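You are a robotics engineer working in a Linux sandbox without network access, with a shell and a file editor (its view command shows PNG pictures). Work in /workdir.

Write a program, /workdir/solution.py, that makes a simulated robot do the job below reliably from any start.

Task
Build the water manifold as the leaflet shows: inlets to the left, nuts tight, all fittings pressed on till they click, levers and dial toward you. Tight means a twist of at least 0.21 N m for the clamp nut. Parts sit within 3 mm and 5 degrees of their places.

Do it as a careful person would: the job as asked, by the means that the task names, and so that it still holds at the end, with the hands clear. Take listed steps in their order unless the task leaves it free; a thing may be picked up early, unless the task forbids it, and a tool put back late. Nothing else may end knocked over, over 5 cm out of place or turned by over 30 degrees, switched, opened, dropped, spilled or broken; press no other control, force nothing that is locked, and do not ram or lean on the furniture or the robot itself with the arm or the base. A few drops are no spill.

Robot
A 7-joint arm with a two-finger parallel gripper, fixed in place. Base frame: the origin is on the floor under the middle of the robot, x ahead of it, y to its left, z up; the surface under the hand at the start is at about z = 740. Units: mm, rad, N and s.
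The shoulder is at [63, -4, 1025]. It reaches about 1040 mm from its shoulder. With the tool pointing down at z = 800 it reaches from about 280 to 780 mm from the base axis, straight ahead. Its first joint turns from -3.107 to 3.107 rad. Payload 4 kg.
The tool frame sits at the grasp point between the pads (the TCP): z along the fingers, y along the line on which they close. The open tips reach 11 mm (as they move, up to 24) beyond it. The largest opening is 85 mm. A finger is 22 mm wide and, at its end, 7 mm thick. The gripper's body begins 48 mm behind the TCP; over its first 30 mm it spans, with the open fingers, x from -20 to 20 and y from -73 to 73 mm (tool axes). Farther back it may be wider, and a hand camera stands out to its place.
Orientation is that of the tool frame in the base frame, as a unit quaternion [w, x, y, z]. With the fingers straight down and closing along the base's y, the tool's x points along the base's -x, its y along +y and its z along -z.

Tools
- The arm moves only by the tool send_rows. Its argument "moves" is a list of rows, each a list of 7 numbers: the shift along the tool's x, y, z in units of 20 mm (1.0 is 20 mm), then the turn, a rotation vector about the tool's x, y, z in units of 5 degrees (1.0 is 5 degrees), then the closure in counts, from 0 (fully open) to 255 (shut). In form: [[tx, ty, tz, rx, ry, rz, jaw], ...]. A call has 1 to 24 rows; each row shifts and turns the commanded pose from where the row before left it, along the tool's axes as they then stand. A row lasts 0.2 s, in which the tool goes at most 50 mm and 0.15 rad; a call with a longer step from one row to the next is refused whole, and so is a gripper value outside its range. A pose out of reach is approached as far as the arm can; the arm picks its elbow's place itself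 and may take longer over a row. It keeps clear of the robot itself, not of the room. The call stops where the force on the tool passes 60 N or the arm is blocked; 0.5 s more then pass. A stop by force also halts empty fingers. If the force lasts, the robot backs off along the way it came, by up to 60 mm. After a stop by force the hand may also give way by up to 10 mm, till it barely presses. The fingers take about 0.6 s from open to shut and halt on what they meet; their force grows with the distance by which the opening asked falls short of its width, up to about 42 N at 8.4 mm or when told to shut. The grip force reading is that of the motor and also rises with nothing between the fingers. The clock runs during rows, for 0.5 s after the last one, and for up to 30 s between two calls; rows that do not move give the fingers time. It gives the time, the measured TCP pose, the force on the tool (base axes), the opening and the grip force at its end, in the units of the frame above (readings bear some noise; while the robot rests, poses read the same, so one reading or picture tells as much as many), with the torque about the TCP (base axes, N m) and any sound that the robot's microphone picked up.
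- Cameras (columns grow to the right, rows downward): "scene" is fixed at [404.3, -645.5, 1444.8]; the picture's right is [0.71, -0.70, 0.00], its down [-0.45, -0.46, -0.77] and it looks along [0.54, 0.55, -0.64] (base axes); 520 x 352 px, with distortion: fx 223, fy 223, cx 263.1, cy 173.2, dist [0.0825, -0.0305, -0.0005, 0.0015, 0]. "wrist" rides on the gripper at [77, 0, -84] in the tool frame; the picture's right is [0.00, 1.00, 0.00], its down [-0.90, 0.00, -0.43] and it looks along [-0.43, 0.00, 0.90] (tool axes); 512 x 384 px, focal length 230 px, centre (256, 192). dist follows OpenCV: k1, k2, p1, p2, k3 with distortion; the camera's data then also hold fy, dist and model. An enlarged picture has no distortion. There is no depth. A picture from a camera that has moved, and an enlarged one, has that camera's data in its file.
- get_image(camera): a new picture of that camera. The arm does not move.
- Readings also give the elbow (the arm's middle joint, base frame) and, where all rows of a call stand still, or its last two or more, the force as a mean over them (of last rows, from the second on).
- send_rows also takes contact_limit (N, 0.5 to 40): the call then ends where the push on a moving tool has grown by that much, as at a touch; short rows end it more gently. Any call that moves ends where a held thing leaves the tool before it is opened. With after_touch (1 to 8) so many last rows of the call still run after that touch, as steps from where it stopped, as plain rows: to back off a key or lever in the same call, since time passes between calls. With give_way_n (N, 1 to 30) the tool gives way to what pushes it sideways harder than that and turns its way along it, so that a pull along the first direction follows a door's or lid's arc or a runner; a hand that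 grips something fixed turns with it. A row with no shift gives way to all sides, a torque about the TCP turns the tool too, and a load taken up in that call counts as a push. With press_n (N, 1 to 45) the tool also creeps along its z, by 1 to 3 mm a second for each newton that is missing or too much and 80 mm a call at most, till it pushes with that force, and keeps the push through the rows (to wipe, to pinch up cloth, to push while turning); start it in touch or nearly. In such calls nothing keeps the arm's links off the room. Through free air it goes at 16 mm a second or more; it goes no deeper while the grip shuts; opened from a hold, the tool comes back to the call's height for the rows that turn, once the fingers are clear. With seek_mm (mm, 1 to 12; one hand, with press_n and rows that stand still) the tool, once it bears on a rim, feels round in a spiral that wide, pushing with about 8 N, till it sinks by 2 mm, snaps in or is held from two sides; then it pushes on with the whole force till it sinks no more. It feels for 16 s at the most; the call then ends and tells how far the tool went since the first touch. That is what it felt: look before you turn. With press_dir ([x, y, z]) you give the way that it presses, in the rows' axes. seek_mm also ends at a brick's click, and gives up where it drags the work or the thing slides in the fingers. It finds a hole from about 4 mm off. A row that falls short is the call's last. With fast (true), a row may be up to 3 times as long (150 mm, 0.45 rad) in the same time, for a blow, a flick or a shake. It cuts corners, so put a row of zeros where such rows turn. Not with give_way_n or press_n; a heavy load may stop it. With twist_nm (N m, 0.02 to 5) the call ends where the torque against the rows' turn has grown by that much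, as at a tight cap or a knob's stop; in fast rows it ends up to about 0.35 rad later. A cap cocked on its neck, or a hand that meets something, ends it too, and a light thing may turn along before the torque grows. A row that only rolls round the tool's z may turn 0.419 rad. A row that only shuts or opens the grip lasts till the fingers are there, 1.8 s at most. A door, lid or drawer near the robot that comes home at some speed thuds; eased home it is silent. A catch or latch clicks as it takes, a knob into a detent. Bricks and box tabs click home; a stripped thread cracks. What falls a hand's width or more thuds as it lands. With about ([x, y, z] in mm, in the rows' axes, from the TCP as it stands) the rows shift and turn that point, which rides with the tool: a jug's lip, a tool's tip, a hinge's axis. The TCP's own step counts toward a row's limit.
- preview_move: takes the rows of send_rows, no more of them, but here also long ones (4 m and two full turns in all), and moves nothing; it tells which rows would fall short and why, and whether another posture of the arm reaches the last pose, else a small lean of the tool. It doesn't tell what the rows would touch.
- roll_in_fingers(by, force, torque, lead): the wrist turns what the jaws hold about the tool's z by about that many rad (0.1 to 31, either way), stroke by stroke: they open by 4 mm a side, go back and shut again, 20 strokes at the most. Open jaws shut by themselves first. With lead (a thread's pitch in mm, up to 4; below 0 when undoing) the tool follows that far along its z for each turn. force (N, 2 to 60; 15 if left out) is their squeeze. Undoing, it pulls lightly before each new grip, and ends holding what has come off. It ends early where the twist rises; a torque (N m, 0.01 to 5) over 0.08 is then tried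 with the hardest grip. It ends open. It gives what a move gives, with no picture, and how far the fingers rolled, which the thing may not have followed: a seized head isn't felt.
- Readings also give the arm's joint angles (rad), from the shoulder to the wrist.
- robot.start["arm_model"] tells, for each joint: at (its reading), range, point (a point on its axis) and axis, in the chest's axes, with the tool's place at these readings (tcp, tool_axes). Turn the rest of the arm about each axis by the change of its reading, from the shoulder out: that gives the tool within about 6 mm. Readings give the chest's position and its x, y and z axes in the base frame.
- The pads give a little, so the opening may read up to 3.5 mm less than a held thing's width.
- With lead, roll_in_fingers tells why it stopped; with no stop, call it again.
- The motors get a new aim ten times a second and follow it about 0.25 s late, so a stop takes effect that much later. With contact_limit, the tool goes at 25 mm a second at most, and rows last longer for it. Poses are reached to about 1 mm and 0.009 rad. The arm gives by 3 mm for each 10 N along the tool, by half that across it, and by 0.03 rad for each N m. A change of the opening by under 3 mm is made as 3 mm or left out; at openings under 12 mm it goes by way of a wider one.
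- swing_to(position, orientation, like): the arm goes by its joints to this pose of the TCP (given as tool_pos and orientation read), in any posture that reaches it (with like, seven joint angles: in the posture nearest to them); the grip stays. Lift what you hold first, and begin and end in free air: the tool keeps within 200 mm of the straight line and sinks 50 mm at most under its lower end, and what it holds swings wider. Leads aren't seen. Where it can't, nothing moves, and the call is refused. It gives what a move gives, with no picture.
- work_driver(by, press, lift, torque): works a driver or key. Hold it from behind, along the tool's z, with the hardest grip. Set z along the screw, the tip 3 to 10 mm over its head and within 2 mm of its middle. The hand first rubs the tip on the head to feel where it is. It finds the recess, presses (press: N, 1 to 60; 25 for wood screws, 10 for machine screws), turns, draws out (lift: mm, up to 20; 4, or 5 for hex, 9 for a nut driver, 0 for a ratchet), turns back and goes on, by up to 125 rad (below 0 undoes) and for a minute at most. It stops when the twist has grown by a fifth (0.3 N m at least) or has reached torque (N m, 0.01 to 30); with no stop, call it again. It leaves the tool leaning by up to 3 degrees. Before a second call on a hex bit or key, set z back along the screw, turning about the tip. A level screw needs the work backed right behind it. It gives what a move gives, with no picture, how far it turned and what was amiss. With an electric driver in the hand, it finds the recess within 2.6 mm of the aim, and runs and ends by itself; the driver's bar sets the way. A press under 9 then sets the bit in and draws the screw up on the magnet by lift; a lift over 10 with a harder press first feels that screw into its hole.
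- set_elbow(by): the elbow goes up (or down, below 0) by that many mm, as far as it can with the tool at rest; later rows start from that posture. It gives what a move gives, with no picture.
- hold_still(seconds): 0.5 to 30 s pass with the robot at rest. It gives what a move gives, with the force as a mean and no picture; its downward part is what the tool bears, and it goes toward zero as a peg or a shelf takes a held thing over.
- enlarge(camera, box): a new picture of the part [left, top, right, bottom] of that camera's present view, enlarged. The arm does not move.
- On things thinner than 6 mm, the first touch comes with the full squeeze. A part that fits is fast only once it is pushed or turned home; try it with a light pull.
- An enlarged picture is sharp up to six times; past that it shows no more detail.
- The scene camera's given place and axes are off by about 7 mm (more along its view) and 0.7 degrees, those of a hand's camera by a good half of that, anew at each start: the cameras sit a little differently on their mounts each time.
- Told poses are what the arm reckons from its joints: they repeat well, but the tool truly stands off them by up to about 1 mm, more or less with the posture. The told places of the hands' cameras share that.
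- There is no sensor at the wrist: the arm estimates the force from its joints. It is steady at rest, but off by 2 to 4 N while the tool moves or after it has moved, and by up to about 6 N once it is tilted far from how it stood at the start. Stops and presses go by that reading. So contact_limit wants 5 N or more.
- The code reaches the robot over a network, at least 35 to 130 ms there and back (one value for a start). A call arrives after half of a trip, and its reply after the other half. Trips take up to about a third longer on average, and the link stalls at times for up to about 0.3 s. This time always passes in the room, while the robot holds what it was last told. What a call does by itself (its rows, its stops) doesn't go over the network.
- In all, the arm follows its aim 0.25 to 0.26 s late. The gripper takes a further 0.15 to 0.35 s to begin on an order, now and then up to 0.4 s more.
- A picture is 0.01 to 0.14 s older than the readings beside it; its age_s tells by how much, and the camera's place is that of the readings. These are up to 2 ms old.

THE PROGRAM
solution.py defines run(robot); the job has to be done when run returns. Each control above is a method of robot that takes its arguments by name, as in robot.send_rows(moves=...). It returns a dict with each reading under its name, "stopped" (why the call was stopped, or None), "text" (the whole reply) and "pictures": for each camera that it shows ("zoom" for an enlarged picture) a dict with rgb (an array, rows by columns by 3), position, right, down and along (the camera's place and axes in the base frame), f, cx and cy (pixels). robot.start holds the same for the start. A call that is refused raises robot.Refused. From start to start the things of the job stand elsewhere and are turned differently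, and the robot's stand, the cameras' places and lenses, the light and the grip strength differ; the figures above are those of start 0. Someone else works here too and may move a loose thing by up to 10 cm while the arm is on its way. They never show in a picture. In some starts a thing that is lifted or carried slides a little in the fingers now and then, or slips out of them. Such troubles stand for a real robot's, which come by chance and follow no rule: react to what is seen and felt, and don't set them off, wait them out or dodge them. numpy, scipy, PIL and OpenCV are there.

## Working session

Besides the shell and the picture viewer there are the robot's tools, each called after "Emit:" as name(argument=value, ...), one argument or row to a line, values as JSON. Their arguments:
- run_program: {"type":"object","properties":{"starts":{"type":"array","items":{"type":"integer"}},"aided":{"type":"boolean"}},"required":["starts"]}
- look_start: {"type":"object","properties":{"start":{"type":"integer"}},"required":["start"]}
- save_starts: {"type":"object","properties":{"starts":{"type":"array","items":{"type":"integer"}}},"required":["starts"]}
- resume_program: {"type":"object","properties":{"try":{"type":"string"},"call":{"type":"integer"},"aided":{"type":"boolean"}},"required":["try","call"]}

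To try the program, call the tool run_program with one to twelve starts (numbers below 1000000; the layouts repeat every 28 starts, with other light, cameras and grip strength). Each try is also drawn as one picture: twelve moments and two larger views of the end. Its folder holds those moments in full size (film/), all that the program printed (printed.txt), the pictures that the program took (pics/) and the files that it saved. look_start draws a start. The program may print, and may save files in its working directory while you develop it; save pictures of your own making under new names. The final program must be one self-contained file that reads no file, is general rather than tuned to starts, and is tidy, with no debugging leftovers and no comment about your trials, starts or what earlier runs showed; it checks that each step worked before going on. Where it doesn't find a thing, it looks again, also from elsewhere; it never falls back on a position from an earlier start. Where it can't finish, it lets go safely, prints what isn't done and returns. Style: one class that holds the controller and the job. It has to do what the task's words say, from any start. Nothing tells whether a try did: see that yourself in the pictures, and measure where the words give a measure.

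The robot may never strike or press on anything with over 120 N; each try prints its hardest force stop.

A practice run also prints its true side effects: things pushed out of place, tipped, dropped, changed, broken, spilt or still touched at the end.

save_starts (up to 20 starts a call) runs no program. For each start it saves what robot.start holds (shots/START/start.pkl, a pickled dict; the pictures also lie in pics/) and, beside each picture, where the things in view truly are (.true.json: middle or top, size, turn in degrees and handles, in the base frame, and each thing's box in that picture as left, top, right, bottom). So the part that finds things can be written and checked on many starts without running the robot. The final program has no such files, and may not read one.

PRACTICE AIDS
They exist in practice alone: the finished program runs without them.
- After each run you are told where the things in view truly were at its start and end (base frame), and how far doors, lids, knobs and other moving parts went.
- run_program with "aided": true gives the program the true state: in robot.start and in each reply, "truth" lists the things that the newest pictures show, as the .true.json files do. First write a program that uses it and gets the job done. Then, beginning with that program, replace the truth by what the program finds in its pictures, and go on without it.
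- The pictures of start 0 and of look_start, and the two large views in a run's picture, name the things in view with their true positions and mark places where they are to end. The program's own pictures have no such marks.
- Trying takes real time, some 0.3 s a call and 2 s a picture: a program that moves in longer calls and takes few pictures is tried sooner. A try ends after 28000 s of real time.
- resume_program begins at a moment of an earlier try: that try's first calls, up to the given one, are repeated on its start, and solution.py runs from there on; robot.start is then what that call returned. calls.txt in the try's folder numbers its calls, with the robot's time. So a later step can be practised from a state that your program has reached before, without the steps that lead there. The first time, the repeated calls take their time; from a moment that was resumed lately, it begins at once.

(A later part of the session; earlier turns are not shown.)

```bash
cd /workdir; cat dev/find.py
```

```text
# ---------------------------------------------------------------- finding things on the table

def likeness(chart, paint):
    """How much each cell of a chart looks like a paint, from 0 to 1."""
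    light, colour, cell = chart.tones[..., 0], chart.tones[..., 1:], chart.cell
    strength = np.linalg.norm(colour, axis=2)
    grey = np.clip((0.09 - strength) / 0.04, 0, 1)
    if paint == "black":
        dark = np.clip((-0.4 - light) / 0.3, 0, 1) * np.clip((0.16 - strength) / 0.06, 0, 1)
        wide = cv2.morphologyEx((dark > 0.5).astype(np.uint8), cv2.MORPH_OPEN, np.ones((int(52 / cell),) * 2))
        return dark * (cv2.dilate(wide, np.ones((int(40 / cell),) * 2)) == 0)
    if paint == "hole":
        return np.clip((ndimage.grey_closing(light, int(13 / cell) | 1) - light - 0.15) / 0.3, 0, 1)
    if paint == "paper":
        busy = cv2.blur(np.linalg.norm(chart.edges, axis=2), (int(30 / cell),) * 2)
        white = cv2.blur(np.clip(light / 0.12, 0, 1) * grey, (int(30 / cell),) * 2)
        return np.clip((busy - 0.15) / 0.15, 0, 1) * np.clip(white / 0.3, 0, 1)
    if paint == "white":
        coarse = cv2.resize(light, None, fx=cell / 8, fy=cell / 8, interpolation=cv2.INTER_AREA)
        around = cv2.resize(ndimage.median_filter(coarse, 9), light.shape[::-1])
        return np.clip((light - around - 0.02) / 0.1, 0, 1) * grey
    wanted = TONES[PAINT[paint], 1:]
    along = colour @ unit(wanted)
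    vivid = np.clip(along / np.linalg.norm(wanted) / 0.25 - 0.8, 0, 1)
    return vivid * np.clip((along / (strength + 1e-6) - 0.84) / 0.08, 0, 1)


def grain(tones):
    """Two maps that hold the direction of edges as a doubled angle; faint edges count less."""
    weighed = tones * np.float32((0.5, 1, 1))
    dx, dy = (cv2.Sobel(weighed, cv2.CV_32F, *order, ksize=1, scale=0.5) for order in ((1, 0), (0, 1)))
    xx, yy, xy = (cv2.transform(term, np.ones((1, 3))) for term in (dx * dx, dy * dy, dx * dy))
    total = xx + yy + 0.015 ** 2
    return cv2.merge([(xx - yy) / total, 2 * xy / total])


def chart_of(views, middle, half, cell=2.0):
    """Lays pictures flat on a level rectangle round a point; each cell comes from the one that shows it best."""
    xs, ys = (np.arange(middle[k] - half[k], middle[k] + half[k], cell) for k in (0, 1))
    points = np.stack(np.meshgrid(xs, ys, [middle[2]]), -1)[:, :, 0]
    cells = points.shape[:2]
    chart = Record(points=points, cell=cell, tones=np.zeros((*cells, 3), np.float32), paints={},
                   edges=np.zeros((*cells, 2), np.float32), source=np.full(cells, -1),
                   eyes=[view.pose[:3, 3] for view in views])
    best = np.zeros(cells)
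    for index, view in enumerate(views):
        local = apply(inverse(view.pose), points)
        worth = shown(view, local) * view.f * (view.pose[2, 3] - middle[2]) ** 2 / np.linalg.norm(local, axis=2) ** 3
        better = worth > best
        if better.any():
            blur = 0.4 * cell * np.median(view.f / local[better, 2])
            tones = sample(cv2.GaussianBlur(view.tones, (0, 0), blur), project(view, local))
            chart.tones[better], chart.edges[better] = tones[better], grain(tones)[better]
            best[better], chart.source[better] = worth[better], index
    chart.free = chart.source >= 0
    return chart


def flatten(corners, eye, corner, cell):
    """Where points fall on a chart as seen from an eye, in sixteenths of a cell."""
    flat = eye[:2] + (corners - eye)[:, :2] * (eye[2] - corner[2]) / np.maximum(eye[2] - corners[:, 2:], 20)
    return np.round((flat - corner[:2]) / cell * 16).astype(np.int32)


def cover(chart, solids, pose):
    """Strikes the cells that a known thing takes up off a chart."""
    for index, eye in enumerate(chart.eyes):
        mask = np.zeros(chart.free.shape, np.uint8)
        for _, corners in solids:
            hull = cv2.convexHull(flatten(apply(pose, corners), eye, chart.points[0, 0], chart.cell))
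            cv2.fillConvexPoly(mask, hull, 1, cv2.LINE_8, 4)
        chart.free &= (cv2.dilate(mask, np.ones((5, 5))) == 0) | (chart.source != index)


def sketch(form, pose, eye, corner, size, cell):
    """Paints a shape as a chart would show it from an eye. Gives the paints and their tones."""
    paints, shade = np.zeros((size, size), np.uint8), np.zeros((size, size), np.float32)
    solids = [(paint, apply(pose, corners)) for paint, corners in form.solids]
    solids.sort(key=lambda solid: (round(solid[1][:, 2].mean()), -np.linalg.norm(solid[1].mean(0) - eye)))
    for paint, corners in solids:
        marks = flatten(corners, eye, corner, cell)
        hull = cv2.convexHull(marks)
        cv2.fillConvexPoly(paints, hull, paint, cv2.LINE_8, 4)
        cv2.fillConvexPoly(shade, hull, -0.3, cv2.LINE_8, 4)
        axis = corners[len(corners) // 2:].mean(0) - corners[:len(corners) // 2].mean(0)
        if axis[2] > 0.95 * np.linalg.norm(axis):
            cv2.fillConvexPoly(shade, marks[len(marks) // 2:], 0.3, cv2.LINE_8, 4)
    tones = TONES.astype(np.float32)[paints]
    tones[..., 0] += shade
    return paints, tones


def template_of(kind, paints, tones, cell):
    """Weights that rate a piece of a chart: the key paints inside and not round them, and edges along the outline."""
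    layers, ring = [], np.ones((2 * int(np.ceil(5 / cell)) + 1,) * 2, np.uint8)
    for paint, weight in kind.keys.items():
        inside = (paints == PAINT[paint]).astype(np.uint8)
        around = cv2.dilate(inside, ring) - inside
        layers.append(weight * (inside / max(inside.sum(), 1) - 0.7 * around / max(around.sum(), 1)))
    edges = grain(cv2.GaussianBlur(tones, (0, 0), 0.5))
    edges *= (1 - sum(kind.keys.values())) / max(np.linalg.norm(edges, axis=2).sum(), 1)
    return np.dstack(layers + [edges]).astype(np.float32)


def search(chart, kind, rests, floor, allowed, most):
    """Allowed places of a chart where a thing seems to rest on a floor in one of some ways: (score, pose)."""
    for paint in kind.keys:
        if paint not in chart.paints:
            chart.paints[paint] = likeness(chart, paint).astype(np.float32)
    thin = max(1, round(kind.form.radius / 45 / chart.cell))
    features = np.dstack([chart.paints[paint] for paint in kind.keys] + [chart.edges]) * chart.free[..., None]
    features = cv2.blur(features, (thin | 1,) * 2)[::thin, ::thin]
    cell, points, source = chart.cell * thin, chart.points[::thin, ::thin], chart.source[::thin, ::thin]
    rim = int((np.linalg.norm(kind.form.corners, axis=1).max() + 12) / cell)
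    size, window = 2 * rim + 1, (rim // 2 | 1,) * 2
    pieces = sliding_window_view(np.pad(features, ((rim, rim), (rim, rim), (0, 0))), (size, size, features.shape[2]))

    def templates(poses, at, eye):
        corner = at - (rim * cell, rim * cell, 0)
        drawn = (sketch(kind.form, shift(*at[:2], floor) @ pose, eye, corner, size, cell) for pose in poses)
        return np.array([template_of(kind, paints, tones, cell) for paints, tones in drawn])

    def rate(cells, bank):
        flat, batches = bank.reshape(len(bank), -1).T, np.array_split(cells, len(cells) // 100 + 1)
        return np.vstack([pieces[batch[:, 0], batch[:, 1]].reshape(len(batch), len(flat)) @ flat for batch in batches])

    step, trials = min(12.0, np.degrees(2 * cell / kind.form.radius)), []
    for rest in rests:
        period = kind.period if abs(rest[2, 2]) > 0.9 else 360
        trials += [turn(Z, yaw) @ rest for yaw in np.linspace(0, period, int(np.ceil(period / step)), endpoint=False)]
    bank = templates(trials, points[0, 0], points[0, 0] + 450 * Z)
    usual = cv2.blur((bank[-1, ..., 0] > 0).astype(np.float32), window)[rim, rim]
    hopeful = allowed[::thin, ::thin] & (source >= 0) & (cv2.blur(features[..., 0], window) > 0.3 * usual)
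    cells = np.argwhere(hopeful)
    cells = cells[cells.sum(1) % 2 == 0]
    scores, found = rate(cells, bank), []
    rough = scores.max(1)
    while len(found) < most and np.any(rough > 0.2):
        peak = np.argmax(rough)
        rough[np.linalg.norm(cells - cells[peak], axis=1) < max(22, 0.3 * kind.form.radius) / cell] = 0
        likely, at = [trials[index] for index in np.argsort(-scores[peak])[:14]], tuple(cells[peak])
        near = np.clip(cells[peak] + np.argwhere(np.ones((11, 11))) - 5, 0, np.array(hopeful.shape) - 1)
        exact = rate(near, templates(likely, points[at], chart.eyes[source[at]]))
        where, which = np.unravel_index(np.argmax(exact), exact.shape)
        found.append((float(exact.max()), shift(*points[tuple(near[where])][:2], floor) @ likely[which]))
    return found


def search_leaflet(chart, floor, allowed):
    """Rough poses of the leaflet: the straight near edge of the largest patch of printed paper."""
    paper = ((likeness(chart, "paper") > 0.5) & chart.free & allowed).astype(np.uint8)
    for operation, width in ((cv2.MORPH_OPEN, 10), (cv2.MORPH_CLOSE, 70), (cv2.MORPH_OPEN, 50)):
        disc = cv2.getStructuringElement(cv2.MORPH_ELLIPSE, (int(width / chart.cell) | 1,) * 2)
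        paper = cv2.morphologyEx(paper, operation, disc)
    count, labels, sizes, _ = cv2.connectedComponentsWithStats(paper)
    found = []
    for label in 1 + np.argsort(-sizes[1:count, cv2.CC_STAT_AREA])[:2]:
        points, edges = chart.points[labels == label], []
        for yaw in heading(points.mean(0)) + np.arange(-60, 61):
            depth, along, _ = (points @ turn(Z, yaw)[:3, :3]).T
            for front in np.percentile(depth, (0.5, 2, 5)):
                step = np.sum(np.sign(depth - front) * (np.abs(depth - front) < 14))
                edges.append((step, yaw, front, np.percentile(along[depth < front + 45], (1, 99)).mean()))
        _, yaw, front, along = max(edges)
        share = len(points) / sizes[1:count, cv2.CC_STAT_AREA].max()
        score = 0.7 * min(1.0, max(edges)[0] * chart.cell ** 2 / (14 * 380)) * share ** 0.25
        if score > 0.3:
            found += [(score, turn(Z, yaw) @ shift(front + 4, along + aside, floor)) for aside in range(-72, 73, 18)]
    return found
```

```bash
cd /workdir; sed -n 1,420p dev/main.py
```

```text
# ---------------------------------------------------------------- the controller and the job

HOVER = 100.0           # how far back along its fingers the hand stands to look at a thing
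NUT_TORQUE = 0.35       # N m
THREAD_LEAD = 1.25
SURVEYS = (dict(azimuths=(15, -15, -45, 45, 75), radius=570), dict(azimuths=(-60, -30, 0, 25, 50, 75), radius=500))
SURVEY_HEIGHT = 1110.0
CLEAR_HEIGHT = 270.0    # over the table: from there the arm may swing by its joints
EASY, BEARABLE = 8.0, 14.0      # burdens of a pose of the hand

# How far a fit may change a pose: shift, turn, and roll about the thing's own axis.
RESTING = (5, 5, 0.01, 0.01, 0.01, 10, 0.01)
LYING = (5, 5, 0.3, 1, 1, 10, 10)
PROPPED = (5, 5, 3, 6, 6, 10, 5)
LEANING = (20, 20, 0.01, 0.01, 4, 6, 0.01)
SEATED = (2, 2, 0.01, 0.01, 0.01, 0.5, 0.01)
IN_HAND = (0.5, 0.3, 0.5, 0.3, 0.5, 0.5)
SLID = (0.5, 0.5, 4, 1, 8, 1)
BAR_IN_HAND = (0.1, 2, 0.5, 0.01, 0.1, 0.5)
BAR_SLID = (0.5, 2, 4, 0.01, 8, 0.5)
ON_SPIGOT = (0.3, 0.3, 4, 0.3, 0.3, 10, 0.01)
FAR_REACHES = (12, 8, 5, 3, 1.5)                   # how far edges are sought, round by round, from a rough pose
MOUNTED = (5, 5, 6, 0.6, 0.6, 0.6, 10, 10, 2)      # the camera on the hand, and the board on the table


class ManifoldBuilder:
    """Finds the parts with the wrist camera and builds the manifold step by step.

    InterruptedError means that a move or a check went wrong and the step is to be tried again;
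    RuntimeError means that the job cannot go on.
    """

    def __init__(self, robot):
        self.robot = robot
        self.arm = arm_of(robot.start)
        self.axis = self.arm.points[0, :2]
        self.mount = np.eye(4)          # the camera's true pose in its told pose
        self.tints, self.plain = [], None
        self.table = 740.0
        self.things = []
        self.top = self.room = None     # the sides of the known table top and of the room known to be free
        self.lost = []                  # things that went astray, each where it was last
        self.last = {}                  # by kind: the pose in which one went astray
        self.used = []                  # where things were set down in the present step
        self.blocked = []               # poses that the hand did not get to in the present step
        self.doubts = 0                 # how often no plan was found in the present step
        self.entries = 0                # how often a part was brought to its seat in the present step
        self.held = self.hold = self.grasp = None
        self.jaw = 0.0
        self.clicked = False
        self.read(robot.start)

    # ------------------------------------------------------------ moving

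    def read(self, reply):
        self.pose = pose_of(reply["tool_pos"], reply["orientation"])
        self.force, self.joints = np.array(reply["force"]), np.array(reply["joint angles"])
        self.opening, self.still = reply["opening"], False
        self.clicked |= any(line.startswith("heard") and ("snap" in line or "click" in line)
                            for line in reply["text"].splitlines())

    def call(self, control, **arguments):
        reply = getattr(self.robot, control)(**arguments)
        if "tool_pos" in reply:
            self.read(reply)
        DEV.call(self, control, arguments, reply)  #D
        if self.held is not None and self.opening < self.hold.least - 1.5:
            dropped, self.held = self.held, None
            LOG("DROP", dropped.kind.name, self.pose[:3, 3])  #D
            self.place(dropped, self.pose @ self.grasp)
            self.lose(dropped)
            raise InterruptedError
        return reply

    def rows_to(self, poses, stride):
        rows, last = [], self.pose
        for pose in poses:
            offset, rotation, axes = pose[:3, 3] - last[:3, 3], untwist(inverse(last) @ pose)[3:], last[:3, :3]
            count = int(max(np.linalg.norm(offset) / stride, np.linalg.norm(rotation) / 8)) + 1
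            for _ in range(count):
                rows.append([*(offset @ axes / count / 20), *(rotation / count / 5), self.jaw])
                axes = axes @ turn(rotation, 1 / count)[:3, :3]
            last = pose
        return rows + [[0] * 6 + [self.jaw]]

    def send(self, rows, **options):
        """Tells whether all rows ran."""
        rows = np.array(rows, float).tolist()
        return all(self.call("send_rows", moves=rows[first:first + 24], **options)["stopped"] is None
                   for first in range(0, len(rows), 24))

    def off(self, pose):
        """How far the hand is from a pose, a degree counting as a millimetre."""
        return np.linalg.norm(untwist(inverse(self.pose) @ pose))

    def move(self, *poses, stride=35, within=np.inf):
        """Goes straight through the poses, and corrects till it is near enough to the last."""
        for attempt in range(4):
            if not self.send(self.rows_to(poses[-1:] if attempt else poses, stride)):
                raise InterruptedError
            if self.off(poses[-1]) < within:
                break

    def touch(self, pose, limit=7, stride=3):
        """Creeps to a pose, or till it meets something."""
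        self.send(self.rows_to([pose], stride), contact_limit=limit)

    def nudge(self, offset):
        self.send(self.rows_to([shift(*offset) @ self.pose], 40))

    def relax(self, rest, keep=0.0):
        """Rises till the hand hardly presses."""
        for _ in range(4):
            excess = self.force[2] - rest[2] - keep
            if excess < 3:
                break
            self.nudge((0, 0, excess / 3))

    def set_jaw(self, opening):
        jaw = float(np.clip(3 * (85 - opening), 0, 255))
        if jaw != self.jaw:
            self.jaw = jaw
            self.send([[0] * 6 + [jaw]])

    def raised(self, pose, height, radius=np.inf):
        """A reachable pose at least so high over the table and at most so far out."""
        out = np.r_[pose[:2, 3] - self.axis, 0]
        lifted = shift(0, 0, max(0, self.table + height - pose[2, 3])) @ pose
        inward = max(0, np.linalg.norm(out) - radius)
        for extra in sorted(range(-160, 300, 20), key=abs):
            moved = shift(*(-(inward + extra) * unit(out))) @ lifted
            if joints_for(self.arm, moved) is not None:
                return moved
        return None

    def hover(self, hand):
        """Where the hand stands back to look at what it is to take; a little aside where the reach is short."""
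        back, out = hand @ shift(0, 0, -HOVER), unit(np.r_[hand[:2, 3] - self.axis, 0])
        poses = (shift(*(aside * out)) @ back for aside in (0, -15, -30, 15, 30))
        return next((pose for pose in poses if joints_for(self.arm, pose) is not None), back)

    def swing(self, first, last):
        """Poses from one to another. The tool turns as the joints would turn it, and goes straight where it can."""
        begin, end, offset = joints_for(self.arm, first), joints_for(self.arm, last), last[:3, 3] - first[:3, 3]
        parts = np.linspace(0, 1, int(max(np.abs(end - begin).max() / 0.1, np.linalg.norm(offset) / 30)) + 2)
        joints = begin + np.outer(parts, end - begin)
        curved = [forward(self.arm, posture)[0] for posture in joints]
        straight = [shift(*(first[:3, 3] + part * offset - pose[:3, 3])) @ pose for part, pose in zip(parts, curved)]
        postures = [joints_for(self.arm, pose) for pose in straight]
        if any(posture is None for posture in postures) or np.abs(postures - joints).max() > 0.6:
            return curved
        return straight

    def room_at(self, pose):
        """How clear of the table and the things on it the hand and what it holds are at a pose."""
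        width = int(self.opening) + 1
        bodies = [(hand_form(width, width), pose)] + ([(self.held.kind.form, pose @ self.grasp)] if self.held else [])
        lowest = min(apply(at, form.corners)[:, 2].min() for form, at in bodies)
        return min((lowest - self.table) / 2.5, *(self.gap(form, at, [self.held]) for form, at in bodies))

    def path(self, goal):
        """The lowest way up, across and down to a pose that keeps clear of everything, or None."""
        tight = min(3, self.room_at(self.pose) - 2, self.room_at(goal) - 2)
        for least, radius, height in product((15, 5), (np.inf, 480), (0, 65, 90, 115, 150, 200, 260, 370)):
            first, last = self.raised(self.pose, height, radius), self.raised(goal, height, radius)
            if first is not None and last is not None and min(self.room_at(first), self.room_at(last)) >= least:
                up, across, down = between(self.pose, first), self.swing(first, last), between(last, goal)
                if (all(self.room_at(pose) >= least for pose in across)
                        and all(self.room_at(pose) >= tight for pose in up + down)):
                    return up + across + [last] + down
        LOG("NOPATH", tight, goal[:3, 3])  #D
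        return None

    def contorted(self):
        """Tells whether the wrist has flipped over or the elbow has sunk to one side."""
        return self.joints[5] < -0.25 or abs(self.joints[2]) > 1.6

    def follow(self, way):
        """Goes along a way bit by bit. Tells whether it got to the end before the arm was contorted."""
        for first in range(0, len(way), 12):
            if self.contorted():
                return False
            self.move(*way[first:first + 12], stride=48)
        return True

    def travel(self, goal):
        """Goes to a pose with the elbow up."""
        posture = joints_for(self.arm, self.pose)
        way = self.path(goal) if posture is None or np.abs(self.joints - posture).max() < 1.3 else None
        if way is None or not self.follow(way):
            LOG("AWRY", self.joints)  #D
            self.rise(np.clip(heading(self.pose[:3, 3]), -15, 45))
            way = self.path(goal)
            if way is not None and not self.follow(way):
                way = None
        if way is not None and (abs(self.joints[2]) > 0.7 or self.off(goal) > 6):
            self.call("set_elbow", by=150)
            self.move(goal)
        if self.off(goal) > 6:
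            self.blocked.append(goal)
            raise InterruptedError

    def swing_through(self, postures):
        """Swings to the last of some postures, by way of those in between where the swing is refused."""
        pose = forward(self.arm, postures[-1])[0]
        orientation = np.roll(Rotation.from_matrix(pose[:3, :3]).as_quat(), 1)
        try:
            self.call("swing_to", position=pose[:3, 3].tolist(), orientation=orientation.tolist(),
                      like=postures[-1].tolist())
        except self.robot.Refused:
            LOG("REFUSED", len(postures))  #D
            if len(postures) == 1:
                raise
            for half in np.array_split(postures, 2):
                self.swing_through(half)

    def rise(self, azimuth):
        """Goes up to the height of the survey and takes on the posture that the plans count on."""
        above = self.raised(self.pose, CLEAR_HEIGHT, SURVEYS[0]["radius"])
        if above is None:
            above = shift(0, 0, max(0, self.table + CLEAR_HEIGHT - self.pose[2, 3])) @ self.pose
        if self.off(above) > 10:
            self.move(above)
        goal = joints_for(self.arm, turn(Z, azimuth) @ hand_at((SURVEYS[0]["radius"], 0, SURVEY_HEIGHT + 10), 0, 25))
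        swings = int(np.abs(goal - self.joints)[:6].max()) + 1
        parts = np.linspace(0, 1, 8 * swings + 1)[1:]
        direct = self.joints + np.outer(parts, goal - self.joints)
        ways = (direct - lift * np.outer(np.sin(np.pi * parts), np.eye(7)[1]) for lift in (0, 0.3, 0.6))
        way = max(ways, key=lambda way: min(self.room_at(forward(self.arm, joints)[0]) for joints in way))
        *firsts, last = np.split(way, swings)
        for postures in firsts:
            with suppress(self.robot.Refused):
                self.swing_through(postures)
        self.swing_through(last)

    # ------------------------------------------------------------ looking

    def photograph(self, box=None):
        """A picture from the wrist, or an enlarged part of the last one, with the fingers masked off."""
        if box is None:
            picture = self.call("get_image", camera="wrist")["pictures"]["wrist"]
            pixels = picture["rgb"][::4, ::4].reshape(-1, 3).astype(float)
            light = pixels.mean(1)
            lit = light > 0.45 * np.percentile(light, 80)
            if self.pose[2, 3] > SURVEY_HEIGHT - 20:
                self.tints.append(np.median(pixels[lit] / light[lit, None], 0))
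            grey = np.median(self.tints, 0) * np.median(light[lit])
        else:
            left, top, right, bottom = box = [int(side) for side in box]
            picture = self.call("enlarge", camera="wrist", box=box)["pictures"]["zoom"]
            grey = self.plain.grey * picture["rgb"].mean() / self.plain.rgb[top:bottom, left:right].mean()
        rgb, told = picture["rgb"], shift(*picture["position"])
        told[:3, :3] = Rotation.from_matrix(np.array([picture["right"], picture["down"], picture["along"]]).T).as_matrix()
        view = Record(rgb=rgb, grey=grey, tones=tones_of(rgb, grey), f=picture["f"], size=np.array(rgb.shape[1::-1]),
                      centre=np.array([picture["cx"], picture["cy"]]) - 0.5, told=told, pose=told @ self.mount)
        clear, width = np.ones(rgb.shape[:2], np.uint8), int(self.opening)
        for _, corners in hand_form(width, width).solids[4:]:
            marks = project(view, apply(inverse(view.pose) @ self.pose, np.maximum(corners, (-99, -99, -92))))
            cv2.fillConvexPoly(clear, cv2.convexHull(np.clip(marks, -3e3, 3e3).astype(np.int32)), 0)
        border = 5 if self.held else int(view.f / 25) | 1
        view.clear = cv2.erode(clear, np.ones((border, border)), borderValue=0)
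        if box is None:
            self.plain, self.still = view, True
        return view

    def look_at(self, kind, *poses):
        """A picture and, of a small thing, an enlarged one that shows it at the given poses."""
        plain = self.photograph()
        if kind.form.radius > 150:
            return [plain]
        marks = np.vstack([project(plain, apply(inverse(plain.pose) @ pose, kind.form.corners)) for pose in poses])
        scale = np.clip(np.max((np.ptp(marks, axis=0) + 36) / plain.size), 0.25, 0.9)
        size = np.round(scale * plain.size / (4, 3)).min() * np.array((4, 3))
        corner = np.clip(np.round((marks.min(0) + marks.max(0) - size) / 2), 0, plain.size - size)
        return [plain, self.photograph([*corner, *(corner + size)])]

    def overview(self):
        plain = self.photograph()
        width, height = plain.size
        return [plain] + [self.photograph((width / 4, top, 3 * width / 4, top + height / 2)) for top in (0, 0.44 * height)]

    def survey(self, azimuths, radius):
        self.set_jaw(85)
        views = []
        for azimuth in azimuths:
            self.travel(turn(Z, azimuth) @ hand_at((radius, 0, SURVEY_HEIGHT), 0, 25))
            views += self.overview()
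        return views

    def hiders(self, view, form, pose, skip):
        """The things that may stand between a camera and a shape, with their poses in the camera."""
        eye, middle, found = view.pose[:3, 3], apply(pose, form.middle), []
        lowest = apply(pose, form.corners)[:, 2].min()
        for other in self.things:
            at = self.pose @ self.grasp if other is self.held else other.pose
            corners = apply(at, other.kind.form.corners)
            aside = np.linalg.norm(np.cross(apply(at, other.kind.form.middle) - eye, unit(middle - eye)))
            if other is not skip and aside < form.radius + other.kind.form.radius and corners[:, 2].max() > lowest:
                found.append((other.kind.form, inverse(view.pose) @ at))
        return found

    def fit(self, kind, pose, views, spread=None, reaches=(5, 3, 1.5, 1), skip=None, frame=None):
        """Moves a pose, along the axes of a frame, till the shape lies on the pictures. Also gives how well it does."""
        spread = spread or (RESTING if upright(pose) or kind.long else LYING)
        frame = shift(*apply(pose, kind.form.middle * Z)) if frame is None else frame
        inner = inverse(frame) @ pose

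        def moved(values):
            return frame @ twist(values[:6]) @ inner @ turn(Z, values[6])

        sights = [(kind.form, view, lambda values, back=inverse(view.pose): back @ moved(values),
                   self.hiders(view, kind.form, pose, skip)) for view in views]
        values, found = align(sights, np.zeros(7), spread, reaches)
        DEV.fit(self, kind, moved(values), views, values, found)  #D
        return moved(values), found

    @staticmethod
    def share_shown(view, kind, pose):
        return shown(view, apply(inverse(view.pose) @ pose, kind.cloud[::5])).mean()

    def ranked(self, views, kind, pose):
        """Pictures in the order of how well they show a thing."""
        def worth(view):
            return self.share_shown(view, kind, pose) ** 4 * view.f / np.linalg.norm(view.pose[:3, 3] - pose[:3, 3])

        return sorted(views, key=worth, reverse=True)

    def locate(self, kind, pose, views, skip=None):
        """Fits a thing, from a rough pose, in those pictures of a survey that show it best."""
        views = self.ranked(views, kind, pose)
        if kind.name == "leaflet":
            return self.fit(kind, pose, views[:4], LEANING, (14, 10, 6, 3, 2), skip, pose)
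        return self.fit(kind, pose, views[:1], None, FAR_REACHES if kind.form.radius > 150 else (5, 3, 1.5, 1), skip)

    def sides(self, views, kind, pose):
        """Pictures of a thing from up to three different places."""
        best = {}
        for view in self.ranked(views, kind, pose):
            if self.share_shown(view, kind, pose) > 0.4:
                best.setdefault(tuple(view.pose[:3, 3].round()), view)
        return list(best.values())[:3]

    def locate_propped(self, kind, pose, views):
        """Fits a thing that may rest with one end on something else."""
        middle, tilt = apply(pose, kind.form.middle), np.degrees(9 / kind.form.radius)
        starts = [pose] + [shift(*(middle + 8 * Z)) @ turn(axis, tilt) @ shift(*-middle) @ pose
                           for axis in (X, -X, Y, -Y)]
        views, reaches = self.sides(views, kind, pose), FAR_REACHES if kind.long else (7, 4, 2, 1.5)
        return max((self.fit(kind, start, views, PROPPED, reaches) for start in starts), key=lambda fit: fit[1])

    def as_before(self, kind, pose):
        """A guess at a bar's pose with the inlet where it was: neither a fall nor a shove swaps the ends."""
        swapped = "bar" in kind.name and pose[:3, 1] @ self.last.get(kind.name, pose)[:3, 1] < 0
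        return pose @ turn(Z, 180) if swapped else pose

    def on_brackets(self, chart, kind, views, on_board):
        """Rated poses of a bar that may have fallen on the brackets. It takes pictures from two places or more."""
        guesses = [guess for floor, rest in product((SADDLE_FLOOR - 4, STRAP_SEAT - 2), kind.rests)
                   for guess in search(chart, kind, [rest], self.table + floor, on_board, 1)]
        if not guesses:
            return []
        score, likeliest = max(guesses, key=lambda guess: guess[0])
        views = self.sides(views, kind, likeliest)
        if len(views) < 2:
            return []

        def rated(start, reaches):
            pose, found = self.fit(kind, start, views, PROPPED, reaches)
            return score + found + 0.1 - 0.04 * max(0, abs(self.gap(BAR_BULK, pose)) - 3), pose

        fits = [rated(self.as_before(kind, guess) @ shift(0, along), FAR_REACHES)
                for (_, guess), along in product(guesses, (0, 15, -15, 30, -30))]
        for _ in range(2):
            axis = max(fits, key=lambda fit: fit[0])[1] @ shift(0, 0, 13)
            rolled = [axis @ turn(Y, roll) @ shift(0, 0, -13) for roll in range(0, 360, 45)]
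            fits += [rated(shift(0, 0, up) @ pose @ shift(0, along), (7, 4, 2, 1.5)) for pose in rolled
                     if pose[2, 2] > -0.6 for up, along in ((0, 0), (7, 0), (-7, 0), (0, 11), (0, -11))]
        return fits

    def place(self, thing, pose):
        thing.pose, thing.cloud = pose, apply(pose, thing.kind.cloud)
        thing.low, thing.high = thing.cloud.min(0), thing.cloud.max(0)
        thing.middle = apply(pose, thing.kind.form.middle)

    def thing_at(self, kind, pose):
        thing = Record(kind=kind, loose=bool(kind.pinches), seen=None)
        self.place(thing, pose)
        return thing

    def lose(self, thing):
        self.things = [other for other in self.things if other is not thing]
        self.lost.append(thing)
        self.last[thing.kind.name] = thing.pose

    def named(self, name):
        return [thing for thing in self.things if thing.kind.name == name]

    def missing(self):
        return [kind for kind in KINDS.values() if len(self.named(kind.name)) < kind.count]

    def candidates(self, chart, kind, views, upset):
        """Fitted poses that a missing thing may have, with their ratings."""
        out = np.linalg.norm(chart.points[..., :2] - self.axis, axis=2)
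        allowed, most = (out > 200) & (out < 980), kind.count - len(self.named(kind.name)) + 5
        bare = Record(**{**vars(chart), "free": chart.source >= 0}) if kind.long else chart
        floors = [(chart, self.table, allowed)]
        for board in self.named("board"):
            beyond = np.max(np.abs(apply(inverse(board.pose), chart.points)[..., :2]) - BOARD_HALF, axis=2)
            floors = [(chart, self.table, allowed & (beyond > 0)), (chart, self.table + BOARD_TOP, beyond < 0)]
            allowed = allowed & (out > np.linalg.norm(board.middle[:2] - self.axis))
            if upset and "bar" in kind.name:
                yield from self.on_brackets(bare, kind, views, beyond < 0)
            else:
                floors.append((bare, self.table + STRAP_SEAT - 1, beyond < 0))
        if kind.keys:
            guesses = search(chart, kind, kind.usual, *floors[0][1:], most)
        else:
            guesses = search_leaflet(chart, self.table, allowed)
```

```bash
cd /workdir; sed -n 421,820p dev/main.py
```

```text
        if upset and kind.pinches:
            for (part, floor, cells), rest in list(product(floors, kind.rests))[len(kind.usual):]:
                guesses += [(score - 0.08, pose) for score, pose in search(part, kind, [rest], floor, cells, 3)]
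            guesses = [(score, self.as_before(kind, pose)) for score, pose in guesses if not self.taken(kind, pose)]
            last = [(0.5, thing.pose) for thing in self.lost if thing.kind is kind]
            for score, guess in sorted(guesses, key=lambda guess: -guess[0])[:2] + last[-1:]:
                pose, found = self.locate_propped(kind, guess, views)
                if self.gap(kind.form, pose) < 4:
                    yield score + found - 0.15, pose
        for score, guess in guesses:
            pose, found = self.locate(kind, guess, views)
            yield score + found, pose

    def taken(self, kind, pose):
        """Tells whether a known thing is where the middle of another would be."""
        middle = apply(pose, [kind.form.middle])
        return any(distance(other.kind.form, apply(inverse(other.pose), middle))[0] < 4 for other in self.things)

    def credible(self, thing, views):
        """Tells whether a thing that went astray was seen nearly whole, and in nothing else's place."""
        return (max(self.share_shown(view, thing.kind, thing.pose) for view in views) > 0.8
                and self.gap(thing.kind.form, thing.pose) > -7)

    def find(self, views, middle=(420, 0), half=(580, 900), upset=True, kinds=None):
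        """Looks for the missing things in pictures of the table; for upset ones, also on the board."""
        chart = chart_of(views, (*middle[:2], self.table + BOARD_TOP), half)
        for thing in self.things:
            cover(chart, thing.kind.form.solids[upset and thing.kind.name == "board":], thing.pose)
        for kind in [kind for kind in self.missing() if kinds is None or kind.name in kinds]:
            rated = sorted(self.candidates(chart, kind, views, upset), key=lambda item: -item[0])
            LOG("find", kind.name, [(r, int(np.degrees(np.arccos(np.clip(p[2, 2], -1, 1))))) for r, p in rated[:kind.count + 2]])  #D
            for rating, pose in rated:
                thing = self.thing_at(kind, pose)
                thing.seen = views[0]
                if (len(self.named(kind.name)) < kind.count and rating > kind.needs and not self.taken(kind, pose)
                        and (not upset or self.credible(thing, views))):
                    self.things.append(thing)
                    cover(chart, kind.form.solids, pose)
        DEV.chart(self, chart)  #D

    def calibrate(self, views):
        """Learns how the camera sits on the hand from the board, seen from several sides, and feels the board's height."""
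        board = self.named("board")[0]
        if board.pose[:2, 0] @ (board.pose[:2, 3] - self.axis) < 0:
            self.place(board, board.pose @ turn(Z, 180))
        centre, ahead = board.pose[:3, 3], heading(board.pose[:2, 3] - self.axis)
        views = [view for view in views if self.share_shown(view, board.kind, board.pose) > 0.6]
        for yaw, height in ((90, 200), (90, 95), (0, 130), (-90, 200), (-90, 95)):
            self.travel(hand_at(centre + height * Z, ahead + yaw))
            views.append(self.photograph())
        self.set_jaw(0)
        low = hand_at(centre + (BOARD_TOP + fingertip(0)) * Z, ahead - 90)
        self.move(shift(0, 0, 25) @ low)
        self.touch(shift(0, 0, -25) @ low, limit=6, stride=2)
        felt = self.pose[2, 3] - low[2, 3]
        self.move(shift(0, 0, HOVER) @ low)
        self.table += felt
        for thing in self.things:
            self.place(thing, shift(0, 0, felt) @ thing.pose)

        def board_at(values):
            return board.pose @ twist([values[6], values[7], 0, 0, 0, values[8]])

        sights = [(board.kind.form, view, lambda values, told=view.told: inverse(told @ twist(values[:6])) @ board_at(values),
                   self.hiders(view, board.kind.form, board.pose, board)) for view in views]
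        along = (inverse(board.pose) @ views[0].told)[:2, :2]
        starts = [np.r_[aside, 0, 0, 0, 0, along @ aside, 0] for aside in product((0, 6, -6, 12, -12), repeat=2)]
        values, _ = max((align(sights, start, MOUNTED, (11, 7, 4, 2, 1.5)) for start in starts), key=lambda fit: fit[1])
        values, found = align(sights, values, MOUNTED, (4, 2.5, 1.5, 1.5, 1, 1))
        LOG("calibrate", felt, values, found, len(views))  #D
        if found < 0.45:
            raise InterruptedError
        self.mount = twist(values[:6])
        self.place(board, board_at(values))

    def take_stock(self):
        """Surveys the table and finds the board, the leaflet and all parts."""
        self.things = []
        self.rise(SURVEYS[0]["azimuths"][0])
        for plan in SURVEYS:
            views = self.survey(**plan)
            self.find(views, upset=False, kinds=("board", "red bar", "blue bar", "leaflet"))
            if self.named("board") and self.named("leaflet"):
                break
        else:
            raise RuntimeError("the board or the leaflet is not to be seen")
        self.calibrate(views)
        for view in views:
            view.pose = view.told @ self.mount
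        for thing in self.things[1:]:
            self.place(thing, self.locate(thing.kind, thing.pose, views, thing)[0])
        self.find(views, upset=False)
        if self.missing():
            self.find(self.survey(**SURVEYS[1]), upset=False)
        self.bound()
        return True

    def bound(self):
        """The table reaches at least as far as the things on it, and no wall stands between them and the robot."""
        corners = np.vstack([apply(thing.pose, thing.kind.form.corners) for thing in self.things])
        self.top = ConvexHull(corners[corners[:, 2] < self.table + 30, :2]).equations
        self.room = ConvexHull(np.vstack([corners[:, :2], self.axis + (0, 150), self.axis - (0, 150)])).equations

    def inset(self, points):
        """How far points lie inside the known table top."""
        return -np.max(points[..., :2] @ self.top[:, :2].T + self.top[:, 2], axis=-1)

    def seek(self, kind):
        """Looks again for what has gone astray: where it was last, then all over the table."""
        while self.lost and self.missing():
            stray, views = self.lost[0], []
            where, sought = stray.middle, stray.kind
            self.set_jaw(85)
            out = np.clip(np.linalg.norm(where[:2]) - 20, 420, 640)
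            for nearer, aside, lower in ((0, 0, 0), (140, 60, 40), (-20, -70, 70)):
                if len(self.named(sought.name)) < sought.count:
                    spot = (max(out - nearer, 330), aside, SURVEY_HEIGHT - lower)
                    self.travel(turn(Z, np.clip(heading(where), -60, 75)) @ hand_at(spot, 0, 25))
                    views += self.overview()
                    if lower or not sought.long:
                        self.recheck(views, where)
                        self.find(views, where, (320, 320))
            self.lost.pop(0)
        self.lost = []
        for plan in SURVEYS:
            if not any(thing.loose for thing in self.named(kind.name)):
                self.find(self.survey(**plan))
        if not any(thing.loose for thing in self.named(kind.name)):
            raise RuntimeError(f"no {kind.name} is to be found")

    @staticmethod
    def confirmed(thing, found):
        """Tells whether enough of a thing's outline was found."""
        return found > (0.72 if not thing.kind.long else 0.45 if upright(thing.pose) else 0.32)

    def recheck(self, views, where, skip=None):
        """Counts the loose things round a point as astray if pictures show that they are gone."""
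        for thing in [thing for thing in self.things if thing.loose and thing is not skip]:
            view = self.ranked(views, thing.kind, thing.pose)[0]
            if np.linalg.norm(thing.middle - where) < 200 and self.share_shown(view, thing.kind, thing.pose) > 0.9:
                found = self.fit(thing.kind, thing.pose, [view], reaches=(4, 2), skip=thing)[1]
                if not self.confirmed(thing, found + 0.3):
                    LOG("LOST", thing.kind.name, thing.middle, found + 0.3, False)  #D
                    self.lose(thing)

    def watch(self, target):
        """Checks on a thing and its neighbours before the hand goes down to it."""
        views, where = self.look_at(target.kind, target.pose), target.middle
        pose, found = self.fit(target.kind, target.pose, views[-1:], skip=target)
        target.seen = views[0]
        if self.confirmed(target, found):
            self.place(target, pose)
        else:
            LOG("LOST", target.kind.name, target.middle, found, True)  #D
            self.lose(target)
        self.recheck(views[:1], where, target)
        if self.lost:
            self.find(views, where, (220, 220), kinds=[name for name in KINDS if "bar" not in name])

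    def measure_grasp(self, views):
        """Finds how the thing sits between the fingers, also where it has slid."""
        kind, pose = self.held.kind, self.pose @ self.grasp
        frame = hand_at(apply(pose, self.hold.centre), heading(self.pose[:3, 1]) + 90)
        roll = 5 if "valve" in kind.name else 0.01
        firm, slid = (BAR_IN_HAND, BAR_SLID) if "bar" in kind.name else (IN_HAND, SLID)
        best, found = self.fit(kind, pose, views, (*firm, roll), (4, 3, 1.5, 1), self.held, frame)
        for drop, tilt in product((0, 5, 10), (0, 12, -12)):
            start = shift(0, 0, -drop) @ frame @ turn(Y, tilt) @ inverse(frame) @ pose
            other, share = self.fit(kind, start, views, (*slid, roll), (6, 4, 2, 1), self.held, frame)
            if share > found + 0.04:
                best, found = other, share
            if found > 0.75:
                break
        LOG("grasp", kind.name, untwist(inverse(frame) @ best @ inverse(pose) @ frame), found)  #D
        self.grasp = inverse(self.pose) @ best
        return found

    # ------------------------------------------------------------ planning

    def gap(self, form, pose, skip=(), most=22.0):
        """The distance from a shape to the nearest thing."""
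        corners, back = apply(pose, form.corners), inverse(pose)
        low, high, least = corners.min(0) - 2 * most, corners.max(0) + 2 * most, most
        for thing in self.things:
            if any(thing is other for other in skip) or np.any(thing.low > high) or np.any(thing.high < low):
                continue
            points = apply(back, thing.cloud)
            beyond = np.maximum(form.corners.min(0) - points, points - form.corners.max(0)).max(1)
            points = points[beyond < least + thing.kind.berth]
            if len(points):
                least = min(least, distance(form, points).min() - thing.kind.berth)
        return least

    def burden(self, hand, width, opening, thing):
        """What speaks against having the hand at a pose round a thing: infinite where it cannot be there."""
        form = hand_form(width, opening)
        corners = apply(hand, form.corners)
        body = corners[form.corners[:, 2] < -40, 2].min() - self.table
        outside = np.max(corners[:, :2] @ self.room[:, :2].T + self.room[:, 2])
        if body < 9 or corners[:, 2].min() < self.table - 1 or outside > 120:
            return np.inf
        postures = [joints_for(self.arm, hand)]
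        if postures[0] is None:
            return np.inf
        hover = self.hover(hand)
        postures += [joints_for(self.arm, pose) for pose in (hover, hand @ shift(0, 0, -45), shift(0, 0, 25) @ hand)]
        if any(posture is None for posture in postures):
            return np.inf
        gap = min(self.gap(form, hand, [thing], 15), self.gap(form, hover, [thing], 25) - 10)
        if gap < 0.5:
            return np.inf
        strain = np.maximum(np.abs(postures[0][[4, 6]]) - (1.2, 1.8), 0).sum() + max(0.4 - postures[0][5], 0) * 4
        failures = sum(np.abs(hand - other)[:3].sum(0) @ (30, 30, 30, 0.15) < 25 for other in self.blocked)
        return 5 * failures + 15 / gap + 20 / (body - 8) + 0.3 / min(map(slack, postures)) + 2 * strain + max(outside - 50, 0) / 20

    def bearable(self):
        """The greatest burden to take on; more where no plan was found before."""
        return BEARABLE * (1 + self.doubts / 2)

    def holds(self, thing, pose, rest=None, most=None):
        """The holds by which a thing can be put in or, given a way to rest, be set down like that; best first."""
        cloud, queue = apply(pose, thing.kind.cloud), []
        lowest = cloud[:, 2].min() + 2.5 if cloud[:, 2].min() > self.table + 5 else self.table + 1.5
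        for index, hold in enumerate(holds_of(thing.kind, pose, lowest, rest is None)):
            after = hold.hand if rest is None else rest @ inverse(pose) @ hold.hand
            leans = np.degrees(np.arccos(np.clip([-hold.hand[2, 2], -after[2, 2]], -1, 1)))
            if leans[1] < (67 if after[2, 0] > 0 else 56) and abs(after[2, 1]) < 0.5:
                turning = np.degrees(np.arccos(np.clip(hold.hand[:3, 1] @ self.pose[:3, 1], -1, 1)))
                hold.cost += leans.max() / 15 + 10 * abs(after[2, 1]) + min(turning, 30) / 100
                queue.append((hold.cost, index, False, hold))
        heapq.heapify(queue)
        while queue:
            _, index, rated, hold = heapq.heappop(queue)
            if rated:
                yield hold
            elif distance(hand_form(hold.width + 3, hold.opening), apply(inverse(hold.hand), cloud)).min() > 0.2:
                burden = self.burden(hold.hand, hold.width, hold.opening, thing)
                if burden < (most or self.bearable()):
                    hold.cost += burden - 1
                    heapq.heappush(queue, (hold.cost, index, True, hold))

    def within_reach(self, thing, pose):
        return next(self.holds(thing, pose, pose, EASY), None) is not None

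    def direct(self, thing, pose, step, most=None):
        """A plan to put a thing in straight from a pose, or None."""
        base, best = self.named(step.base)[0], None
        ahead = heading(base.pose[:2, 3] - self.axis)
        for hold in islice(self.holds(thing, pose, None, most), 24 if thing.kind.period == 360 else 3):
            if best and hold.cost + 1.5 > best.cost:
                break
            for yaw in range(0, 360, max(thing.kind.period, 30)):
                seat = step.seat @ turn(Z, yaw)
                hand = base.pose @ seat @ inverse(pose) @ hold.hand
                burden = self.burden(hand, hold.width, round(hold.width + 8), thing)
                cost = hold.cost + burden + abs(wrap(heading(hand[:3, 0]) - ahead)) / 200
                if burden < self.bearable() and (best is None or cost < best.cost):
                    best = Record(thing=thing, hold=hold, seat=seat, spot=None, cost=cost)
        return best

    def spots(self, thing, near, shun=None):
        """Free places on the table within easy reach, best first."""
        grid = np.stack(np.meshgrid(np.arange(-100, 800, 20), np.arange(-700, 800, 20)), -1).reshape(-1, 2)
        out = np.linalg.norm(grid - self.axis, axis=1)
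        inside = self.inset(grid)
        others = np.vstack([other.cloud[::4, :2] for other in self.things if other is not thing])
        free = cKDTree(others).query(grid)[0]
        cost = (np.linalg.norm(grid - near[:2], axis=1) / 200 + np.abs(out - 520) / 100
                + np.maximum(110 - free, 0) / 20 + np.maximum(90 - inside, 0) / 30)
        cost[(out < 330) | (out > 680) | (inside < 25) | (free < 38)] = np.inf
        for used in self.used[:-1]:
            cost += np.linalg.norm(grid - used[:2], axis=1) < 50
        if shun is not None:
            cost[np.linalg.norm(grid - shun.middle[:2], axis=1) < 170 + shun.kind.form.radius] = np.inf
        while cost.min() < np.inf:
            spot = grid[np.argmin(cost)]
            cost[np.linalg.norm(grid - spot, axis=1) < 45] = np.inf
            yield spot

    def setting(self, spot, grasp, hold):
        """The hand's pose that sets a thing on a spot, or just over it where the fingertips are in the way."""
        hand = spot @ inverse(grasp)
        dip = self.table + 0.7 - apply(hand, hand_form(hold.width, hold.opening).corners)[:, 2].min()
        return shift(0, 0, np.clip(dip, 0, 6)) @ hand

    def set_downs(self, thing, grasp, hold, rest, spots):
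        """Poses on the table to which the hand can bring a thing, resting in a given way."""
        middle, form = apply(rest, thing.kind.form.middle) * (1, 1, 0), thing.kind.form
        for spot in spots:
            poses = [shift(*spot, self.table) @ turn(Z, yaw) @ shift(*-middle) @ rest for yaw in range(0, 360, 30)]
            costs = [self.burden(self.setting(pose, grasp, hold), hold.width, hold.opening, thing) for pose in poses]
            for cost, pose in sorted(zip(costs, poses), key=lambda option: option[0]):
                if cost < EASY and self.inset(apply(pose, form.corners)).min() > 0 and self.gap(form, pose, [thing]) > 20:
                    yield pose

    def staged(self, thing, pose, rest, useful=lambda pose: True, shun=None, ahead=False):
        """A plan to set a thing down in a useful pose, or None. A look ahead asks for more room and tries less."""
        spots = list(islice(self.spots(thing, apply(pose, thing.kind.form.middle), shun), 3 if ahead else 14))
        for hold in islice(self.holds(thing, pose, rest, EASY if ahead else None), 2 if ahead else 4):
            spot = next(filter(useful, self.set_downs(thing, inverse(hold.hand) @ pose, hold, rest, spots)), None)
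            if spot is not None:
                return Record(thing=thing, hold=hold, seat=None, spot=spot)
        return None

    def ready(self, thing, step, pose):
        """Tells whether a thing can easily be put in from a pose, be it after standing it up."""
        if upright(pose):
            return self.direct(thing, pose, step, EASY)
        return (self.righting(thing, pose)
                or self.staged(thing, pose, UPRIGHT, partial(self.ready, thing, step), ahead=True))

    @staticmethod
    def rests_of(kind, pose):
        """The ways in which a thing can rest, the nearest to a pose first."""
        return sorted(kind.rests, key=lambda rest: -rest[2, :3] @ pose[2, :3])

    def raking(self, thing, useful):
        """A plan to draw a thing with the fingertips to a useful pose, or None."""
        outward, form = heading(thing.middle[:2] - self.axis), thing.kind.form
        along = heading(thing.pose[:3, np.argmax(np.ptp(form.corners, axis=0))])
        yaws = along + np.array((90, -90)) if thing.kind.long else outward + np.arange(0, 360, 30)
        opening = 40 if thing.kind.long else 14
        touching = min(4, self.gap(form, thing.pose, [thing]) - 0.5)
        for yaw, pull in product(sorted(yaws, key=lambda yaw: abs(wrap(yaw - outward))), (40, 70, 20, 100, 130, 160)):
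            back = turn(Z, yaw)[:3, 0]
            way = [shift(*(-part * back)) for part in np.linspace(0, pull + 10, 8)]
            end = shift(*(-pull * back)) @ thing.pose
            if (self.inset(apply(end, form.middle)) < 40 and abs(wrap(yaw - outward)) > 30
                    or any(self.gap(form, step @ thing.pose, [thing]) < touching for step in way[1:])
                    or not useful(end)):
                continue
            for lean in (15, 0, 25, 35, 45):
                slant = back + np.tan(np.radians(lean)) * Z
                foot = np.r_[thing.middle[:2], thing.low[2] + 2.5]
                edge = foot + back * (np.max((thing.cloud - foot) @ slant) + 6)
                hand = hand_at(edge, yaw, lean) @ shift(11, 0, -fingertip(opening))
                if all(self.burden(step @ hand, opening, opening, thing) < self.bearable() for step in way):
                    return Record(thing=thing, hold=Record(hand=hand, width=opening, opening=opening), seat=None,
                                  spot=None, end=end, way=np.outer(np.linspace(0, pull + 6, pull // 30 + 2), -back))
        return None

    def righting(self, thing, pose):
        """A plan to roll a bar up from its side, by the tip of a spigot that turns in a light pinch, or None."""
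        if "bar" not in thing.kind.name or abs(pose[2, 0]) < 0.95:
            return None
        form, top = thing.kind.form, pose[:3, 2]
        edge, axis = apply(pose, (-16 * np.sign(pose[2, 0]), 0, 0)), unit(np.cross(top, Z))
        touching = min(3, self.gap(form, pose, [thing]) - 0.5)
        for pull in (0, 12, -12, 24, -24, 36, 48):
            poses = [shift(*(edge + pull * top)) @ turn(axis, angle) @ shift(*-edge) @ pose for angle in range(0, 91, 15)]
            if any(self.gap(form, rolled, [thing]) < touching for rolled in poses):
                continue
            for lean, index, yaw in product((0, 15, -15), (2, 3), heading(top) + np.array((180, 0))):
                pivot = spigot_at(index)[:3, 3] - 3 * Z
                hand = hand_at(apply(pose, pivot + 7.5 * Z), yaw, lean) @ shift(0, 0, 6 - fingertip(14))
                way = np.array([apply(rolled, pivot) - apply(pose, pivot) + Z for rolled in poses[:-1]])
                if all(self.burden(shift(*offset) @ hand, 14, 28, thing) < self.bearable() for offset in (0 * Z, *way)):
                    return Record(thing=thing, hold=Record(hand=hand, width=14, opening=28), seat=None, spot=None,
                                  end=poses[-1], way=way)
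        return None

    def plans_for(self, parts, step):
        """Plans, or None, that bring one of some parts nearer to its seat; the shortest ways first."""
        for thing in parts:
            yield self.direct(thing, thing.pose, step)
        for thing in parts:
            if thing.kind.long and self.rests_of(thing.kind, thing.pose)[0][2, :3] @ thing.pose[2, :3] < 0.95:
                yield self.staged(thing, thing.pose, as_it_lies(thing.kind, thing.pose))
            if not upright(thing.pose):
                yield self.righting(thing, thing.pose)
                yield self.staged(thing, thing.pose, UPRIGHT, partial(self.ready, thing, step))
        for thing in parts:
            for rest in self.rests_of(thing.kind, thing.pose)[:2]:
                yield self.staged(thing, thing.pose, rest, partial(self.ready, thing, step))
        for thing, rest in product(parts, step.kind.rests):
            if rest[2, 2] > thing.pose[2, 2] + 0.5:
                yield self.staged(thing, thing.pose, rest)
        for thing in parts:
            if not self.within_reach(thing, thing.pose):
                yield self.raking(thing, partial(self.within_reach, thing))
            elif thing.kind.long and upright(thing.pose):
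                yield self.raking(thing, partial(self.ready, thing, step))

    def clearings(self, thing, step):
        """Plans, or None, that take away the loose things that hinder work on a part; the worst first."""
        everything = self.things
        near = [other for other in everything if other.loose and other is not thing
                and np.linalg.norm(other.cloud - thing.middle, axis=1).min() < 150 + thing.kind.form.radius]
        self.things = [other for other in everything if not any(other is hindrance for hindrance in near)]
        plan = near and next(filter(None, self.plans_for([thing], step)), None)
        self.things = everything
        if plan:
            form = hand_form(plan.hold.opening, plan.hold.opening)
            for other in sorted(near, key=lambda other: distance(form, apply(inverse(plan.hold.hand), other.cloud)).min()):
                yield self.staged(other, other.pose, self.rests_of(other.kind, other.pose)[0], shun=thing)

    def hemmed(self, thing, pose):
        """Tells whether a thing would be hard to get at beside the finished manifold."""
        everything, board = self.things, self.named("board")[0]
        if np.any(np.abs(apply(inverse(board.pose), pose[:3, 3])[:2]) > np.add(BOARD_HALF, 110)):
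```

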